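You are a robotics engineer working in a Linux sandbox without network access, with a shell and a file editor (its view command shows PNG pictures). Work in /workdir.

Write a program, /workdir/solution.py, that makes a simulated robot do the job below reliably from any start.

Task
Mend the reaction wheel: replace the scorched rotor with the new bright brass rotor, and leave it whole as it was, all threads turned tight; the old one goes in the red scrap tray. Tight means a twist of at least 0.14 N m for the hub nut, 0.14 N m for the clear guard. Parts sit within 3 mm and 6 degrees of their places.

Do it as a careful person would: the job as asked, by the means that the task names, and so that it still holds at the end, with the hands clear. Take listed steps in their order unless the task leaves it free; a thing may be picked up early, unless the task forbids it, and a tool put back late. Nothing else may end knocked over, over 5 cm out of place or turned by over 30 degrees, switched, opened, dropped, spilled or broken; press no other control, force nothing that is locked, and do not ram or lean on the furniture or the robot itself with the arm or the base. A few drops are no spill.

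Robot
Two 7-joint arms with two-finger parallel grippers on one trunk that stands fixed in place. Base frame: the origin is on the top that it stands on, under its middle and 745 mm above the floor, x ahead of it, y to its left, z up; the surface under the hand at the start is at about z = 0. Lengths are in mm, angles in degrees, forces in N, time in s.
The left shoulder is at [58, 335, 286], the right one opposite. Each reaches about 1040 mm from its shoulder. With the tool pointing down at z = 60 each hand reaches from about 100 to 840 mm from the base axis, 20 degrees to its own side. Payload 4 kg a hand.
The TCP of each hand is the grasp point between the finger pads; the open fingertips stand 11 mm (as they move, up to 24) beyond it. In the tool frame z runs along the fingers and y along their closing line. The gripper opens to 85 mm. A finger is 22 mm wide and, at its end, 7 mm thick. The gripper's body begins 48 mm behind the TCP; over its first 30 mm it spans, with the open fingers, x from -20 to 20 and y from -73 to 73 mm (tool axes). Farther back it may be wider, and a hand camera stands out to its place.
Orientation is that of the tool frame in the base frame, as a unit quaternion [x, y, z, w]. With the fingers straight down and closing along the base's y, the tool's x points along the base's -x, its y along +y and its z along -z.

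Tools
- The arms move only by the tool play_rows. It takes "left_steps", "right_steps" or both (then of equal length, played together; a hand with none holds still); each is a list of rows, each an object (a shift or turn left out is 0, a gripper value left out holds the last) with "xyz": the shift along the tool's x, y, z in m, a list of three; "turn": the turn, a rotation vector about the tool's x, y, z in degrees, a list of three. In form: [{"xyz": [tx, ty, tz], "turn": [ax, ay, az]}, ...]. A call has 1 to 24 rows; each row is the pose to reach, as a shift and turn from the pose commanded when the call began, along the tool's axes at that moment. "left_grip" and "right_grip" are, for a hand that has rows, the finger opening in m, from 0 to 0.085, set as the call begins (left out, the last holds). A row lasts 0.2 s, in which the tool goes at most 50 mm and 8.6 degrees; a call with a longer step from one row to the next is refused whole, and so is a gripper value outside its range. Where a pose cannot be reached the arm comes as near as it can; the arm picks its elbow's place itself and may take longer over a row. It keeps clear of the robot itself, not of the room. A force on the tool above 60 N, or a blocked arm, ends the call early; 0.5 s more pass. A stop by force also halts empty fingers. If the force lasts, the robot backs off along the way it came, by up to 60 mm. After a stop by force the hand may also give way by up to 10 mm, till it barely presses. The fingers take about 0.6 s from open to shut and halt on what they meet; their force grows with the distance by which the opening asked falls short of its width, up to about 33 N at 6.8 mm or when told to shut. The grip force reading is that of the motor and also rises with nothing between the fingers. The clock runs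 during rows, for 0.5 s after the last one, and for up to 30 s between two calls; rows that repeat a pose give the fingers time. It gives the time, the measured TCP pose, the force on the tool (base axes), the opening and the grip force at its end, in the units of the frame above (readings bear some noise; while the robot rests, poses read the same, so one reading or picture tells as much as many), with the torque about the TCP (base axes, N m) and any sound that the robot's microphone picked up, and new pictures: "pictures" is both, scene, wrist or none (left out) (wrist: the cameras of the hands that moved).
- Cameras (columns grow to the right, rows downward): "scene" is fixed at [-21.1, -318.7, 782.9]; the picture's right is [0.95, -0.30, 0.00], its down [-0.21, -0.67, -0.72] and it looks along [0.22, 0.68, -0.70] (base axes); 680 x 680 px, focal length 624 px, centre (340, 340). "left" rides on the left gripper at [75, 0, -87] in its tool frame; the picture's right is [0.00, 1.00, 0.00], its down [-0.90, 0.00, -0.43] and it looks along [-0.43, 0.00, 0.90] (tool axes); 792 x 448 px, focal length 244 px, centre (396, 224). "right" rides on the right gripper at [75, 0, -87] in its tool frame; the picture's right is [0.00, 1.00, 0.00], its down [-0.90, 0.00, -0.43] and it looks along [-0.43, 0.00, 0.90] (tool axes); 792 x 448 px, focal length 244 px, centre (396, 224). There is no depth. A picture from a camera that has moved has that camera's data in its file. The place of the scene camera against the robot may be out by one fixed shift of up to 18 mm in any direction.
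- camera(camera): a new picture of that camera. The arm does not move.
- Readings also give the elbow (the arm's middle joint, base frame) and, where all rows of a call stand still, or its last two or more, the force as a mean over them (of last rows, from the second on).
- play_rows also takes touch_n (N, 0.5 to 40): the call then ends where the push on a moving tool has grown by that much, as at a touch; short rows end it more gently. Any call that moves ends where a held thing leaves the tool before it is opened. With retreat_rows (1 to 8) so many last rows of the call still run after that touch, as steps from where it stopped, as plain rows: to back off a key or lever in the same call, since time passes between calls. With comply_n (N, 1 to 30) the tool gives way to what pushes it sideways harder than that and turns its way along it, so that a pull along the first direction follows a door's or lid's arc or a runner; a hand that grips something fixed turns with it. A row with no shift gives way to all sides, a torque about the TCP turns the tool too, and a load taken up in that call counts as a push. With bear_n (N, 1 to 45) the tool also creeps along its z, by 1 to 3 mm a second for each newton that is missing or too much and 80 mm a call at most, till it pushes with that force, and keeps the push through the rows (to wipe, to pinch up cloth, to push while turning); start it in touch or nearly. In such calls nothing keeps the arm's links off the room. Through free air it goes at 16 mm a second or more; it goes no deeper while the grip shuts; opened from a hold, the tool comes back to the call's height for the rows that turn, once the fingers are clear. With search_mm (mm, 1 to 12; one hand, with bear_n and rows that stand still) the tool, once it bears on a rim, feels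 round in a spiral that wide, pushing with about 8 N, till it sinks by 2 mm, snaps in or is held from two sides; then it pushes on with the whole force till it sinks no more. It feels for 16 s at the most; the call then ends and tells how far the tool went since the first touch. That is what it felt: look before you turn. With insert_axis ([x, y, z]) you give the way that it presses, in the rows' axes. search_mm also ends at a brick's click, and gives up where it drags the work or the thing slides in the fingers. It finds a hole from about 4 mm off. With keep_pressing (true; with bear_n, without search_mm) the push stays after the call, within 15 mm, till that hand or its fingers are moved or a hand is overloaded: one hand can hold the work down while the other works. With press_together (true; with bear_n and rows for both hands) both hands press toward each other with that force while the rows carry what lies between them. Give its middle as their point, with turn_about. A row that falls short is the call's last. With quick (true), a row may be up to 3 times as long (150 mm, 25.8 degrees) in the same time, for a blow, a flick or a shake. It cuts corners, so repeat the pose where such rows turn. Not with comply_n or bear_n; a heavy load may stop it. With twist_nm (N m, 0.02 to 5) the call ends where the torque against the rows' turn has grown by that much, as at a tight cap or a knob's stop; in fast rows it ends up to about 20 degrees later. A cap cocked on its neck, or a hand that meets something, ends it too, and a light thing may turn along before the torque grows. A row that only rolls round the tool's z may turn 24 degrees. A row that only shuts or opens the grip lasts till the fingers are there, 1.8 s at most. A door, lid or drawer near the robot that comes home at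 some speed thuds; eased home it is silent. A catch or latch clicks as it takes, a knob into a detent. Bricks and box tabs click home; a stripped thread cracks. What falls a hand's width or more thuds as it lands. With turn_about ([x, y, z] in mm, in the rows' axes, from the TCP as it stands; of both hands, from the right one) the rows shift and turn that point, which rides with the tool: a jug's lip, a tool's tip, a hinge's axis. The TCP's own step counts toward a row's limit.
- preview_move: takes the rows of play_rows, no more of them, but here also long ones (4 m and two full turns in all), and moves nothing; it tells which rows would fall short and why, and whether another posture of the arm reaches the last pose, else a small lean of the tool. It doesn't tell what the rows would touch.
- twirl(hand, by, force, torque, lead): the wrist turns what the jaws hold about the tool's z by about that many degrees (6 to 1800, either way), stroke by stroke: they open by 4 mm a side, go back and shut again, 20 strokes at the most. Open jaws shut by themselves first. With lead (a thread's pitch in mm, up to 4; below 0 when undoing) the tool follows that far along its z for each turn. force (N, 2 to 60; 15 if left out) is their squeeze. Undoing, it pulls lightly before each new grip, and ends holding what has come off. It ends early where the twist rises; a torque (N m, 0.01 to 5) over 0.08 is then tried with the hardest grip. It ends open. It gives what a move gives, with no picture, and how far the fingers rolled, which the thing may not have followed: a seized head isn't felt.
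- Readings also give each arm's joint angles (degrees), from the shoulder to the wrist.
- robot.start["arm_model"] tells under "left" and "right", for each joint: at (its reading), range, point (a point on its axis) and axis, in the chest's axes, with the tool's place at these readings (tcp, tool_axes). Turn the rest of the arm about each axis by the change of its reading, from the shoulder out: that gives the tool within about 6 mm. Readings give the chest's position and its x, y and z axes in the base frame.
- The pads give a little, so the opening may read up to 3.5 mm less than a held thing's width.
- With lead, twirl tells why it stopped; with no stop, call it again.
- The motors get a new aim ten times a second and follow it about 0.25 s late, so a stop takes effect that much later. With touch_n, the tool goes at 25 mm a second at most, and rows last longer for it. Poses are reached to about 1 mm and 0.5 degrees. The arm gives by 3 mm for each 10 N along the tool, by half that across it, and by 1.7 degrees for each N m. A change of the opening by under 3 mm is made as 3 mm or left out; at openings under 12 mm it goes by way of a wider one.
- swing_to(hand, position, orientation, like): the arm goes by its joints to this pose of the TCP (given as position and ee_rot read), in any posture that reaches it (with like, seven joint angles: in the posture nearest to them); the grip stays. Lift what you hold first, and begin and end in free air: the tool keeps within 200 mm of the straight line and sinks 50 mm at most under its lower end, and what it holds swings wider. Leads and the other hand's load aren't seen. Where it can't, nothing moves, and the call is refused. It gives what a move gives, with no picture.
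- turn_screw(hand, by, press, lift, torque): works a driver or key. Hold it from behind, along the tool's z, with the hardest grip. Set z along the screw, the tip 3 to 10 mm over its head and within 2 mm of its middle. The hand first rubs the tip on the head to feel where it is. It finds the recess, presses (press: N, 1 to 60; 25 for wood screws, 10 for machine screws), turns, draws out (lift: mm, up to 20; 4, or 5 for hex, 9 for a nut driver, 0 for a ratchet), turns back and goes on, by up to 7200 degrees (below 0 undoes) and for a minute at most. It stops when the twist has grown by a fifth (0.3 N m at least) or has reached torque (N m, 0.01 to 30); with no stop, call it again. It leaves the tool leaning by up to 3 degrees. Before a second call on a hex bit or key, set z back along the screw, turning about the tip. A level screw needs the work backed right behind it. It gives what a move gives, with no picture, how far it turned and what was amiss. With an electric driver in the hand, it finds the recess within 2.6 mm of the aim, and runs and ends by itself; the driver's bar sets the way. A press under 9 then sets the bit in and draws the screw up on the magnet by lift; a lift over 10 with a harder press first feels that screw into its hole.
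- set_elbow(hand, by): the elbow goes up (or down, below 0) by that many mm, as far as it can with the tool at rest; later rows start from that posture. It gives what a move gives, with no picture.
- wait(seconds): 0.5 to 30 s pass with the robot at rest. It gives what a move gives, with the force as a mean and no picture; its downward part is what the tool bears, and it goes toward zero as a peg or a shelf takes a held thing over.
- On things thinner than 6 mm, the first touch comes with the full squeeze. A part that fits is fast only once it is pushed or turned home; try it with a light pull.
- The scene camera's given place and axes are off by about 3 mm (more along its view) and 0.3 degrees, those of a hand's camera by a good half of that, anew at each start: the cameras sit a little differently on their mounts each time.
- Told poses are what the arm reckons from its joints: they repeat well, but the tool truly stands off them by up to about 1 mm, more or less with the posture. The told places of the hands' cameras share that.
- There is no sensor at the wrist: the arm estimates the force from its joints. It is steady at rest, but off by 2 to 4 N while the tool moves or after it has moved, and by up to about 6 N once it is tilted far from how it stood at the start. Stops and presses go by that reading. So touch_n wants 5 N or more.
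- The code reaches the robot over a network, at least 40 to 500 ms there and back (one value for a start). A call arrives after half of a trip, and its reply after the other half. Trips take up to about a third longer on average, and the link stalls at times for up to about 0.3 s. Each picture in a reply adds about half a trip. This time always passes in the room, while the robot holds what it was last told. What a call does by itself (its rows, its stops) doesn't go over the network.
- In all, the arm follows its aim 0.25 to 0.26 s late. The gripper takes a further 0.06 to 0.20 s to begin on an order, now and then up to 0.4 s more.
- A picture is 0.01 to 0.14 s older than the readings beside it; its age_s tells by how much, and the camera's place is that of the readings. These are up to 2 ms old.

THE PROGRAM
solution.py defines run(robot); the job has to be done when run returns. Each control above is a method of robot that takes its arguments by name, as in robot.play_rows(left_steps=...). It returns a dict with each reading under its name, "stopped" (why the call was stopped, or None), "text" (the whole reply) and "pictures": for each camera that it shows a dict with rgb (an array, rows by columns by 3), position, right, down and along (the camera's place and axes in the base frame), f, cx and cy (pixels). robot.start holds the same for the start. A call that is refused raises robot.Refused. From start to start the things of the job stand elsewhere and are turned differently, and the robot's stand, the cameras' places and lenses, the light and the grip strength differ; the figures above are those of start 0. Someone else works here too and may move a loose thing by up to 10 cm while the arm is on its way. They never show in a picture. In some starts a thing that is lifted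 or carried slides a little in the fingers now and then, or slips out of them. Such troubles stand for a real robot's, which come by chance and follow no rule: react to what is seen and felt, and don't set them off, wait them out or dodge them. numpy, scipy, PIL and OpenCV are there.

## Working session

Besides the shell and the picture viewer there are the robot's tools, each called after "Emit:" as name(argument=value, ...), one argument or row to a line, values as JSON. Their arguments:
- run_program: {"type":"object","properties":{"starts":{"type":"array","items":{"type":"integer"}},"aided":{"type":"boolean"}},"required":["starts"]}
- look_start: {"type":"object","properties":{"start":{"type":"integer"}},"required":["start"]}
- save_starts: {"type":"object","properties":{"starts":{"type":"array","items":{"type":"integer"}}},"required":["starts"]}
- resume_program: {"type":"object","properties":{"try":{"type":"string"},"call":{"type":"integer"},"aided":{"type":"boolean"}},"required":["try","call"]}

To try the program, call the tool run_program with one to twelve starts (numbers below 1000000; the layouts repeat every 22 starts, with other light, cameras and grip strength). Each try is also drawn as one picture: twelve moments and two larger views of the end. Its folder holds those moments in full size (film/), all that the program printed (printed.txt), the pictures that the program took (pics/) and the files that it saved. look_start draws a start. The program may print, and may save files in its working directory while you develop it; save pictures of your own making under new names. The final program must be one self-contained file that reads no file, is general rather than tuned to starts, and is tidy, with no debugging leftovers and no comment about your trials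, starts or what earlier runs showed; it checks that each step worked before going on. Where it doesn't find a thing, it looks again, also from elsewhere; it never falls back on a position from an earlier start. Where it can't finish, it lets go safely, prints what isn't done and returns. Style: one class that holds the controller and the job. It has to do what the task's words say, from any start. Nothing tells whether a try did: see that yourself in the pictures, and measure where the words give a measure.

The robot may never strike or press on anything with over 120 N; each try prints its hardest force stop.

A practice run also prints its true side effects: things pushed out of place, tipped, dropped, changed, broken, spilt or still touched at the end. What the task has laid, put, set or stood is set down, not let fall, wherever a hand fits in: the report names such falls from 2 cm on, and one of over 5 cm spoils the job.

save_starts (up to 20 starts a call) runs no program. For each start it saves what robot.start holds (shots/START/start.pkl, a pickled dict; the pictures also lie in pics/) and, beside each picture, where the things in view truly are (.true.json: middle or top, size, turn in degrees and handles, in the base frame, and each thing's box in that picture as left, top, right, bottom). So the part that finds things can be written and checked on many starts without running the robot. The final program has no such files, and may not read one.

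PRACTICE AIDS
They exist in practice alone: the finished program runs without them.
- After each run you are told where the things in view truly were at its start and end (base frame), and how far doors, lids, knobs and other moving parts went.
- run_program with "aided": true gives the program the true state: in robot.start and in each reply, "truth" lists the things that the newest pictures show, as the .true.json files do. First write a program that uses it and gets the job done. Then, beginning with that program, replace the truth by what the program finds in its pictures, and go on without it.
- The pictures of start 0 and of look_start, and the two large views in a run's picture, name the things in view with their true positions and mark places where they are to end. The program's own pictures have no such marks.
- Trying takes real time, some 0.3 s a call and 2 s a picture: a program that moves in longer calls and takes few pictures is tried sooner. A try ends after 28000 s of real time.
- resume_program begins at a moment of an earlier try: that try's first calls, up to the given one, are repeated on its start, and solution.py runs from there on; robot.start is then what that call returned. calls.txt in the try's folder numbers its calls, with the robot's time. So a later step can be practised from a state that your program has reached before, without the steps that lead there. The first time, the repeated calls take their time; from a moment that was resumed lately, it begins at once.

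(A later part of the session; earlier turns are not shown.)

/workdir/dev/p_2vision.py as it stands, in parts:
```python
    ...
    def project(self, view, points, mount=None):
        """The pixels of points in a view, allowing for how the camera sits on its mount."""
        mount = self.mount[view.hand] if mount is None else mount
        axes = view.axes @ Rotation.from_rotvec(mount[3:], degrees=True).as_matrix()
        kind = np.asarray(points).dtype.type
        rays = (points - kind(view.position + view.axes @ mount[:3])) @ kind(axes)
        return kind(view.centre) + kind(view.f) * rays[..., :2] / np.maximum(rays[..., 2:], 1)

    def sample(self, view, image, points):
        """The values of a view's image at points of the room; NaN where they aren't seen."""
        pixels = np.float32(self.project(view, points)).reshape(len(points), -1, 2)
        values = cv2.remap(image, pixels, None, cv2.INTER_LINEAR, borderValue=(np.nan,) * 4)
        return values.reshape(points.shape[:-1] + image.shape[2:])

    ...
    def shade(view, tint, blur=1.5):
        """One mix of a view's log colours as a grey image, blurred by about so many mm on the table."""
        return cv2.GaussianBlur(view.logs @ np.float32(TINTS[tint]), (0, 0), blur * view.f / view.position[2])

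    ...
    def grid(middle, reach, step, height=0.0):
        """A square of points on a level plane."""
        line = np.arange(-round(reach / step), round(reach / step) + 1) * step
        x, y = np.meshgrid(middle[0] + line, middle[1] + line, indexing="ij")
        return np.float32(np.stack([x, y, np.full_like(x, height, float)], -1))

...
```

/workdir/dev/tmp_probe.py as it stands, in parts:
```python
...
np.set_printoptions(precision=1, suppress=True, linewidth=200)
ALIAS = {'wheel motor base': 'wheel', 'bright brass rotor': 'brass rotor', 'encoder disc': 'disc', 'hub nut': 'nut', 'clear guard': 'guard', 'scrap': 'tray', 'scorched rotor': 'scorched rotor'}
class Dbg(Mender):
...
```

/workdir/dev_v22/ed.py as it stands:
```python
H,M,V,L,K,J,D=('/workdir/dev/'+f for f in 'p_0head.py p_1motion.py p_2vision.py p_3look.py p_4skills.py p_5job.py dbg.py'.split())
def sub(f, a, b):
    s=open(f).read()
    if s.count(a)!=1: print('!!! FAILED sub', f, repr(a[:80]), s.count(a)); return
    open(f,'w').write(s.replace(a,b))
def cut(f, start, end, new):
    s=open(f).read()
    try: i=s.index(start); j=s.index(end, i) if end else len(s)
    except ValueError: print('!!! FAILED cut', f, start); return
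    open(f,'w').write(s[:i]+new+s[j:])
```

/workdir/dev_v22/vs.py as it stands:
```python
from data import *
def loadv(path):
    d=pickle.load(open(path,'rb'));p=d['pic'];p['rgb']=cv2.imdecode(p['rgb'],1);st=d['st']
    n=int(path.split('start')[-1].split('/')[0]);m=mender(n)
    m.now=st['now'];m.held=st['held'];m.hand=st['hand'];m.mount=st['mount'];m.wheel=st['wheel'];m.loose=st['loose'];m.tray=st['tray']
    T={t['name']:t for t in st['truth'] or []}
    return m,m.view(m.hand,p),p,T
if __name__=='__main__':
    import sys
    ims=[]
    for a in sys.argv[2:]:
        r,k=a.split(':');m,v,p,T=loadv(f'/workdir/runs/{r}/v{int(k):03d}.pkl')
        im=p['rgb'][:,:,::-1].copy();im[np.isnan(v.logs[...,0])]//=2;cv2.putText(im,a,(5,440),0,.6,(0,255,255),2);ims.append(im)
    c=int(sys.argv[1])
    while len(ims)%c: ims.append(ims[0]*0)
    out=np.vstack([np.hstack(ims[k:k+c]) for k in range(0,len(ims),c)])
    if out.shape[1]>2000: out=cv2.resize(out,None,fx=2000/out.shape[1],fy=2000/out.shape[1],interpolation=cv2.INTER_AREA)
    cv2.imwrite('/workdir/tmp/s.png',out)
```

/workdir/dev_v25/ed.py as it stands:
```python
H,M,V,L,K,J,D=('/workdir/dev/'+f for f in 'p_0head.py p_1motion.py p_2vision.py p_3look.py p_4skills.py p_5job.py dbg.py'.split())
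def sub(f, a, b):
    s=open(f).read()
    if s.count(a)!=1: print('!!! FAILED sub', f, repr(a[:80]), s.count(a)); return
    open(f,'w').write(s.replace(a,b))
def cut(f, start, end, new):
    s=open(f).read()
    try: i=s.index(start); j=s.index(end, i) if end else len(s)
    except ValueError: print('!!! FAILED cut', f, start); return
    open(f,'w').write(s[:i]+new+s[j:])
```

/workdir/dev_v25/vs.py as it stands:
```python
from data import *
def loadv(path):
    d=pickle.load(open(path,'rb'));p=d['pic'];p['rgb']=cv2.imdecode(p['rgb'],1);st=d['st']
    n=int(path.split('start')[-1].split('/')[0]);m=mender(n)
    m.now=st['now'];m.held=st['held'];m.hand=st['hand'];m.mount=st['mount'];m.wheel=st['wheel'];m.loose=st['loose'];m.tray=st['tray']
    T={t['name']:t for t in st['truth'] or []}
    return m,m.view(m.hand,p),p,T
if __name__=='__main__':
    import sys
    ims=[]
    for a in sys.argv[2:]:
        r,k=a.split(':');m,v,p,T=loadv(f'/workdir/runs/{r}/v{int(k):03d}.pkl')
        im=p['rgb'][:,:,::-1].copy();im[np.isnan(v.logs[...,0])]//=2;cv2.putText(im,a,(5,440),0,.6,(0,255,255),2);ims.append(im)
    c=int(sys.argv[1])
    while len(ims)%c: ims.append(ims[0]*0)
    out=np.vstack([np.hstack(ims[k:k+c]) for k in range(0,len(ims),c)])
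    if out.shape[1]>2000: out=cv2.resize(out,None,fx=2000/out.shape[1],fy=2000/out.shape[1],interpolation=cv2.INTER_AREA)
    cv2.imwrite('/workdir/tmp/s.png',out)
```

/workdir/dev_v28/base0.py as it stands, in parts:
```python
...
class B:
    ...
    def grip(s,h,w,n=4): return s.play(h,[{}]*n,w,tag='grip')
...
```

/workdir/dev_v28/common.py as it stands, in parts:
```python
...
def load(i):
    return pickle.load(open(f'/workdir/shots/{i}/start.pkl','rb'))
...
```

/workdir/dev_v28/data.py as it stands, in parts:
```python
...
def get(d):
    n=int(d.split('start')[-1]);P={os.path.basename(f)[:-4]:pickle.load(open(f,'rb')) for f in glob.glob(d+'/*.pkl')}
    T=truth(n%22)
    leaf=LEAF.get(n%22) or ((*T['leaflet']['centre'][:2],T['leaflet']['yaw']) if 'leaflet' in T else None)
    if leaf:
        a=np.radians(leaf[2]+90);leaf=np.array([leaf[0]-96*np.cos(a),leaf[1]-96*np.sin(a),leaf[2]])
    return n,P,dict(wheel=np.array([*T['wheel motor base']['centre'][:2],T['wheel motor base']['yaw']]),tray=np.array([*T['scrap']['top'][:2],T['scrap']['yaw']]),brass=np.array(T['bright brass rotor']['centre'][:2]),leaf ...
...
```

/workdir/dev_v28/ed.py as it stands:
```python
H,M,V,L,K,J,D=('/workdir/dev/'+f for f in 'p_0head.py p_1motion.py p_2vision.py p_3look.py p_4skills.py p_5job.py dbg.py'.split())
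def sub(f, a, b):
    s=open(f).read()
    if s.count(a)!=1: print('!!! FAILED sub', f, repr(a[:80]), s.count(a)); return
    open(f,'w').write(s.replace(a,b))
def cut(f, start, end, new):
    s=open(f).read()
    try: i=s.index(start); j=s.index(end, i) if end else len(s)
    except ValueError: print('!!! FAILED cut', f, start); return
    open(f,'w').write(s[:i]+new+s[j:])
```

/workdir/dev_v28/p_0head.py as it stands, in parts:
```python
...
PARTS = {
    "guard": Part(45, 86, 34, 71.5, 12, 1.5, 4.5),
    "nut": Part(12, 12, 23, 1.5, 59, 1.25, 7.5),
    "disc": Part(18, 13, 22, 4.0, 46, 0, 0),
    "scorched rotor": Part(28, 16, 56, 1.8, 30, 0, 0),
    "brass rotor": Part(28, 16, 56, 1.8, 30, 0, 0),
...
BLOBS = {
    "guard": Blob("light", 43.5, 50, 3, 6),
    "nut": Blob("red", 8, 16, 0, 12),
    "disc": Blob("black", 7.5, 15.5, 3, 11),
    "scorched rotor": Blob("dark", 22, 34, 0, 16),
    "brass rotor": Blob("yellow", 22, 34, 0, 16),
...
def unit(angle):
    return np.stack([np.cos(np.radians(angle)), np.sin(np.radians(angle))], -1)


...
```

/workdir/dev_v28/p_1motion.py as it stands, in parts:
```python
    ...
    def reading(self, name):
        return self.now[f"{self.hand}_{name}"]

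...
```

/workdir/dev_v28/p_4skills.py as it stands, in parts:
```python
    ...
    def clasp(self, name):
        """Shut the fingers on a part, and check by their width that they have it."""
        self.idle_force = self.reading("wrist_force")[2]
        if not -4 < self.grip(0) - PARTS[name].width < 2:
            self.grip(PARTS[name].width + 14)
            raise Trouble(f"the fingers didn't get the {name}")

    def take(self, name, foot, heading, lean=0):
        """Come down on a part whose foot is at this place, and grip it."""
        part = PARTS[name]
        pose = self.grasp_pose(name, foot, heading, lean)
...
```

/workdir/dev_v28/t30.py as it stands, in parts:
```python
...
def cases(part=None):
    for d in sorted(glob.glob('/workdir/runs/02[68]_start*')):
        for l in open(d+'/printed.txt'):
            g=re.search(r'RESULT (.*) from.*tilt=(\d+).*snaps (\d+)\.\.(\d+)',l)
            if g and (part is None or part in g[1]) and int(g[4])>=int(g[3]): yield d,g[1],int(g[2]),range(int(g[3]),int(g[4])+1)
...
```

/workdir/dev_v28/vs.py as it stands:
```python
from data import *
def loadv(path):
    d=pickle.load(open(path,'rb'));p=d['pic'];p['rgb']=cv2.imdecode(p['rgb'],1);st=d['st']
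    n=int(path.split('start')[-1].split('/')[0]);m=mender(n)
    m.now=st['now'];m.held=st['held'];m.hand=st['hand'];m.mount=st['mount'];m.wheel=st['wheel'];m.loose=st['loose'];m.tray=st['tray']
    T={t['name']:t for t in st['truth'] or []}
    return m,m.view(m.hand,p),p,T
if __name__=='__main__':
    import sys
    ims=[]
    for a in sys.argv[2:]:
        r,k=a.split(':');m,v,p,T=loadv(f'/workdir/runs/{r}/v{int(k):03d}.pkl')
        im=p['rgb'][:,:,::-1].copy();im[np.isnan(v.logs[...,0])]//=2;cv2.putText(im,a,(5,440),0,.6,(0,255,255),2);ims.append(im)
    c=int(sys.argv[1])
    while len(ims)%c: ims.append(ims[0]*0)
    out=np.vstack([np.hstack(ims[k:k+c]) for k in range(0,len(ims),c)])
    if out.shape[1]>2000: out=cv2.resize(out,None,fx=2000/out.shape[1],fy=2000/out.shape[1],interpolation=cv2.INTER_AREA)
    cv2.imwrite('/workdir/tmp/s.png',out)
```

```bash
cd /workdir/dev; python3 - <<'E'
from ed import *
sub(K,'''        """Shut the fingers on a part, and check by their width that they have it."""
        self.idle_force = self.reading("wrist_force")[2]
        if not -4 < self.grip(0) - PARTS[name].width < 2:
            self.grip(PARTS[name].width + 14)
''','''        """Shut the fingers on a part, and check by their width that they have it.

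        Their tips reach farther as they shut, so at a wide part they are sent only as far as the full force needs.
        """
        width = PARTS[name].width
        self.idle_force = self.reading("wrist_force")[2]
        if not -4 < self.grip(width - 9 if width > 40 else 0) - width < 2:
            self.grip(width + 14)
''')
E
cat > askew.py <<'E'
from vs import *
import re,sys,time
NM={'guard':'clear guard','nut':'hub nut','disc':'encoder disc','scorched rotor':'scorched rotor','brass rotor':'bright brass rotor'}
def cases(part=None,runs='029'):
    for d in sorted(glob.glob(f'/workdir/runs/{runs}_start*')):
        for l in open(d+'/printed.txt'):
            g=re.search(r'RESULT (.*) from.*tilt=(\d+).*guess (\S+) first (\d+)\.\.(\d+) over (\d+)\.\.(\d+) snaps (\d+)\.\.(\d+)',l)
            if g and (part is None or part in g[1]) and int(g[2])>3:
                r=lambda i:list(range(int(g[i]),int(g[i+1])+1))
                yield dict(d=d,name=g[1],tilt=int(g[2]),guess=np.array(eval(g[3]),float),first=r(4),over=r(6),snaps=r(8))
def views(c,key):
    vs=[];t=None;ps=[]
    for k in c[key]:
        m,v,p,T=loadv(f"{c['d']}/v{k:03d}.pkl");vs.append(v);ps.append(p);t=T.get(NM[c['name']],t)
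    m.table,m.leaflet=pickle.load(open(c['d']+'/table.pkl','rb'))
    return m,vs,ps,t
def overlay(m,vs,ps,name,middle,axis,size,label):
    ims=[];H=PARTS[name].height;u=np.cross(axis,[.3,.5,.8]);u/=np.linalg.norm(u);w=np.cross(axis,u);ring=unit(np.arange(0,360,10))
    for v,p in zip(vs,ps):
        px=m.project(v,middle);r=max(int(size*v.f/np.linalg.norm(middle-v.position)),4)
        im=cv2.resize(cv2.getRectSubPix(p['rgb'][:,:,::-1].copy(),(2*r,2*r),tuple(map(float,px))),(160,160),interpolation=cv2.INTER_CUBIC)
        for rad,lo,hi in CYL[name]:
            for h in (lo,hi):
                q=(m.project(v,middle+(h-H/2)*axis+rad*(ring[:,:1]*u+ring[:,1:]*w))-px)*80/r+79.5
                for a in q: cv2.circle(im,tuple(np.int32(a.round()).tolist()),0,(0,255,0),-1)
        ims.append(im)
    while len(ims)<3: ims.append(ims[0]*0)
    im=np.hstack(ims[:3]);cv2.putText(im,label,(2,12),0,.42,(0,255,255),1);return im
def sheet(rows,cols=4):
    while len(rows)%cols: rows.append(rows[0]*0)
    cv2.imwrite('/workdir/tmp/s.png',np.vstack([np.hstack(rows[k:k+cols]) for k in range(0,len(rows),cols)]))
CYL={"guard": ((44.3, 0, 12),(17.2, 70, 86)), "nut": ((11.8, 0, 12),), "disc": ((18, 0, 3),(11, 3, 13)),"scorched rotor": ((28, 0, 16),), "brass rotor": ((28, 0, 16),)}
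if __name__=='__main__':
    rows=[]
    for c in cases(sys.argv[1]):
        m,vs,ps,t=views(c,'snaps');rows.append(overlay(m,vs,ps,c['name'],np.array(t['centre']),np.array([0,0,1.]),PARTS[c['name']].radius*2,f"{c['d'][-3:]} {c['tilt']}"))
    sheet(rows)
E
cat > t33.py <<'E'
from askew import *
MODE=os.environ.get('M','s')
def contrast(self, looks, rim, feet, axes, depth, count=24):
    radius, low, high = rim
    around = np.float32(unit(np.arange(count) * 360 / count)); scores = 0
    for view, image in looks:
        sight = np.float32(view.position) - feet
        along = (sight * axes).sum(-1, keepdims=True)
        side = sight - along * axes
        off = np.linalg.norm(side, axis=-1, keepdims=True) + 1e-3
        spokes = around[:, :1] * (side / off)[:, None] + around[:, 1:] * np.cross(axes, side / off)[:, None]
        ends = np.where((off * around[:, 0] > radius) == (along > (low + high) / 2), -1, 1).astype(np.float32)
        v = []
        for out in (-min(depth, DEEP.get(radius, 99)), depth):
            heights = (low + high) / 2 + ends * max((high - low) / 2 + out, 0)
            v.append(self.sample(view, image, feet[:, None] + heights[..., None] * axes[:, None] + (radius + out) * spokes))
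        d = v[0] - v[1]
        scores = scores + np.nan_to_num(np.tanh(3 * d)).mean(-1)
    return scores / len(looks)
DEEP={44.3:2}
def find(self, views, name, middle, reach):
    part, rims, tint = PARTS[name], CYL[name], BLOBS[name].tint
    radius, low, high = rims[0]
    step = min(radius / 2, 8)
    looks = [(view, self.shade(view, tint, step / 3)) for view in views]
    cells = self.grid(middle, reach, step).reshape(-1, 3)
    seeds = []
    for tilt, count in ((0, 1), (30, 7), (60, 11), (90, 12)):
        for turn in np.arange(count) * 360 / count:
            axis = np.float32([*np.sin(np.radians(tilt)) * unit(turn), np.cos(np.radians(tilt))])
            if tilt==90 and turn>=180: continue
            for rise in range(0, max(part.height - 6, 31), 15):
                feet = cells + np.float32([0, 0, rise + radius * np.sin(np.radians(tilt)) + (high-low)/2*axis[2]]) - axis*np.float32((low+high)/2)
                sc = contrast(self, looks, rims[0], feet, axis[None], step*.7, 12)
                seeds += [(sc[k], *feet[k], *axis) for k in np.argsort(-sc)[:2]]
    seeds = np.array(sorted(seeds, reverse=True)[:24])[:, 1:]
    def polish(seeds, rims, tints, scales):
        for scale in scales:
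            lk = {t:[(view, self.shade(view, t, max(scale / 3, .5))) for view in views] for t in tints}
            for _ in range(6):
                tries = seeds[:, None] + self.chance.normal(size=(len(seeds), 50, 6)) * np.repeat([scale / 2, scale / 2 / radius], 3)*self.chance.uniform(.2,1,(1,50,1))
                tries[:, 0] = seeds
                tries[..., 3:] /= np.linalg.norm(tries[..., 3:], axis=-1, keepdims=True)
                flat = np.float32(tries.reshape(-1, 6))
                sc = np.mean([contrast(self, lk[t], rim, flat[:, :3], flat[:, 3:], max(scale*.7,1)) for rim,t in zip(rims,tints)],0).reshape(len(seeds), -1)
                seeds, best = tries[np.arange(len(seeds)), sc.argmax(1)], sc.max(1)
        return best.max(), seeds[best.argmax()]
    score, s = polish(seeds, rims[:1], [tint], (step, step*.6, step*.35, 1.5))
    foot, axis = s[:3], s[3:]
    mid = foot + axis * (low + high) / 2
    if axis[2] < 0: axis = -axis
    info = ''
    if len(rims) > 1:
        lk = [(view, self.shade(view, 'black', 1)) for view in views]
        both = np.float32([axis, -axis])
        sc = contrast(self, lk, rims[1], np.float32(mid - both * (low + high) / 2), both, 3)
        info = f'{sc[0]:.2f}/{sc[1]:.2f}'
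        axis = axis if sc[0] > max(sc[1], .25) else -axis
    return score, mid + axis * (part.height - low - high) / 2, axis, info
def one(c):
    m,vs,ps,t=views(c,KEY);name=c['name'];t0=time.process_time()
    if t is None: return None
    T=np.array(t['centre']);g=c['guess'] if KEY=='first' else T[:2]+[9,-7]
    if abs(T[:2]-g).max()>140: return None
    score,mid,axis,info=find(m,vs,name,g,140);tilt=np.degrees(np.arccos(axis[2]))
    dt=tilt-c['tilt'] if len(CYL[name])>1 else min(tilt,180-tilt)-min(c['tilt'],180-c['tilt'])
    lab=f"{c['d'][-3:]} {name[:5]} t{c['tilt']} dt={dt:.0f} e={np.round(mid-T).astype(int).tolist()} s={score:.2f} {info}"
    return lab+f' cpu={time.process_time()-t0:.1f}',overlay(m,vs,ps,name,mid,axis,PARTS[name].radius*1.9,lab)
KEY=os.environ.get('K','snaps')
if __name__=='__main__':
    from multiprocessing import Pool
    with Pool(2) as P: R=[r for r in P.map(one,sorted(cases(sys.argv[1] if len(sys.argv)>1 else None),key=lambda c:c['name'])) if r]
    for l,_ in R: print(l)
    sheet([im for _,im in R])
E
OMP_NUM_THREADS=1 python3 t33.py
```

```text
154 brass t5 dt=14 e=[-3, 0, 0] s=0.73  cpu=0.7
155 brass t18 dt=10 e=[0, -1, 2] s=0.82  cpu=0.7
156 brass t8 dt=19 e=[0, 0, 7] s=0.79  cpu=0.7
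157 brass t17 dt=9 e=[-2, 1, -1] s=0.82  cpu=0.7
168 brass t164 dt=15 e=[1, 0, 6] s=0.70  cpu=0.7
175 brass t30 dt=-1 e=[0, 0, 1] s=0.85  cpu=0.7
154 disc t180 dt=-158 e=[-1, 4, 11] s=0.67 0.49/0.18 cpu=0.8
155 disc t180 dt=-11 e=[0, -1, 1] s=0.75 0.16/0.00 cpu=0.7
156 disc t25 dt=110 e=[5, -3, -2] s=0.65 0.32/0.61 cpu=0.7
157 disc t174 dt=-70 e=[95, -99, 45] s=0.63 0.06/0.42 cpu=0.7
161 disc t22 dt=107 e=[4, 6, -3] s=0.60 0.45/0.59 cpu=0.7
163 disc t162 dt=-65 e=[-75, 5, 25] s=0.70 -0.30/0.15 cpu=0.7
165 disc t180 dt=-173 e=[0, 1, 10] s=0.83 0.25/0.05 cpu=0.7
168 disc t32 dt=79 e=[-35, -46, 17] s=0.66 0.05/0.02 cpu=0.7
171 disc t27 dt=83 e=[-31, -49, 20] s=0.60 -0.17/0.03 cpu=0.7
175 disc t174 dt=-11 e=[-1, -1, 1] s=0.66 0.21/0.06 cpu=0.7
154 guard t92 dt=41 e=[93, 123, -34] s=0.53 -0.02/0.33 cpu=1.3
155 guard t146 dt=-8 e=[-1, 1, 7] s=0.63 -0.06/0.16 cpu=1.3
156 guard t146 dt=-8 e=[1, -4, 11] s=0.56 -0.02/0.20 cpu=1.1
157 guard t146 dt=-1 e=[1, 2, -3] s=0.64 0.03/0.21 cpu=1.1
158 guard t24 dt=154 e=[51, 72, -42] s=0.22 -0.08/0.16 cpu=1.3
159 guard t23 dt=129 e=[32, 10, -79] s=0.33 -0.01/0.06 cpu=1.4
161 guard t146 dt=-58 e=[-66, -170, 26] s=0.33 0.27/-0.00 cpu=1.2
165 guard t92 dt=-0 e=[5, 0, -6] s=0.55 -0.01/0.67 cpu=1.3
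168 guard t146 dt=-55 e=[67, -134, 20] s=0.27 0.04/-0.00 cpu=1.3
171 guard t92 dt=0 e=[3, 1, -5] s=0.53 0.01/0.66 cpu=1.4
175 guard t146 dt=-6 e=[-2, -1, 6] s=0.51 0.04/0.03 cpu=1.3
154 nut t90 dt=-1 e=[1, 0, -4] s=0.89  cpu=1.1
155 nut t180 dt=58 e=[1, 0, 3] s=0.96  cpu=1.2
157 nut t90 dt=-1 e=[1, 0, 1] s=0.94  cpu=1.2
161 nut t180 dt=58 e=[1, -1, 3] s=0.95  cpu=1.1
163 nut t90 dt=-0 e=[0, 0, 2] s=0.97  cpu=1.2
165 nut t90 dt=-1 e=[-1, 1, 3] s=0.96  cpu=1.2
168 nut t90 dt=-1 e=[0, 0, 2] s=0.95  cpu=1.1
171 nut t90 dt=-2 e=[0, 0, 4] s=0.91  cpu=1.1
175 nut t90 dt=-1 e=[0, -1, 2] s=0.88  cpu=1.1
154 scorc t180 dt=25 e=[0, -1, 2] s=0.61  cpu=0.8
155 scorc t19 dt=-5 e=[-73, 7, 2] s=0.84  cpu=0.8
156 scorc t180 dt=17 e=[-89, -12, 15] s=0.69  cpu=0.7
157 scorc t180 dt=32 e=[1, 1, 4] s=0.70  cpu=0.7
161 scorc t180 dt=21 e=[1, 0, 4] s=0.70  cpu=0.8
163 scorc t19 dt=-3 e=[1, 1, -2] s=0.67  cpu=0.8
165 scorc t180 dt=17 e=[0, 0, 3] s=0.81  cpu=0.8
168 scorc t162 dt=9 e=[-1, 1, 0] s=0.79  cpu=0.8
171 scorc t14 dt=1 e=[-12, 50, -7] s=0.72  cpu=0.7
175 scorc t21 dt=-6 e=[-38, -16, -14] s=0.62  cpu=0.8
```

```bash
cd /workdir; ls; ls dev; wc -l dev/p_*.py
```

```text
dev
dev_v17
dev_v22
dev_v25
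dev_v28
pics
runs
shots
solution.py
start0
tmp
all.sh
askew.py
base0.py
build.sh
cache.py
common.py
data.py
dbg.py
dbg_survey.py
drops.py
e1.py
e2.py
e3.py
e30.py
e31.py
e32.py
e33.py
ed.py
el.py
f.sh
g.sh
log.sh
p_0head.py
p_1motion.py
p_2vision.py
p_3look.py
p_4skills.py
p_5job.py
probe1.py
probe5.py
probe6.py
probe7.py
probe8.py
sheet.py
sim.py
t1.py
t10.py
t11.py
t12.py
t13.py
t14.py
t15.py
t16.py
t17.py
t2.py
t20.py
t21.py
t22.py
t23.py
t24.py
t25.py
t26.py
t27.py
t28.py
t29.py
t3.py
t30.py
t31.py
t32.py
t33.py
t4.py
t5.py
t6.py
t7.py
t8.py
t9.py
tmp_probe.py
tw.py
vs.py
  132 dev/p_0head.py
  463 dev/p_1motion.py
  252 dev/p_2vision.py
  216 dev/p_3look.py
  308 dev/p_4skills.py
  111 dev/p_5job.py
 1482 total
```

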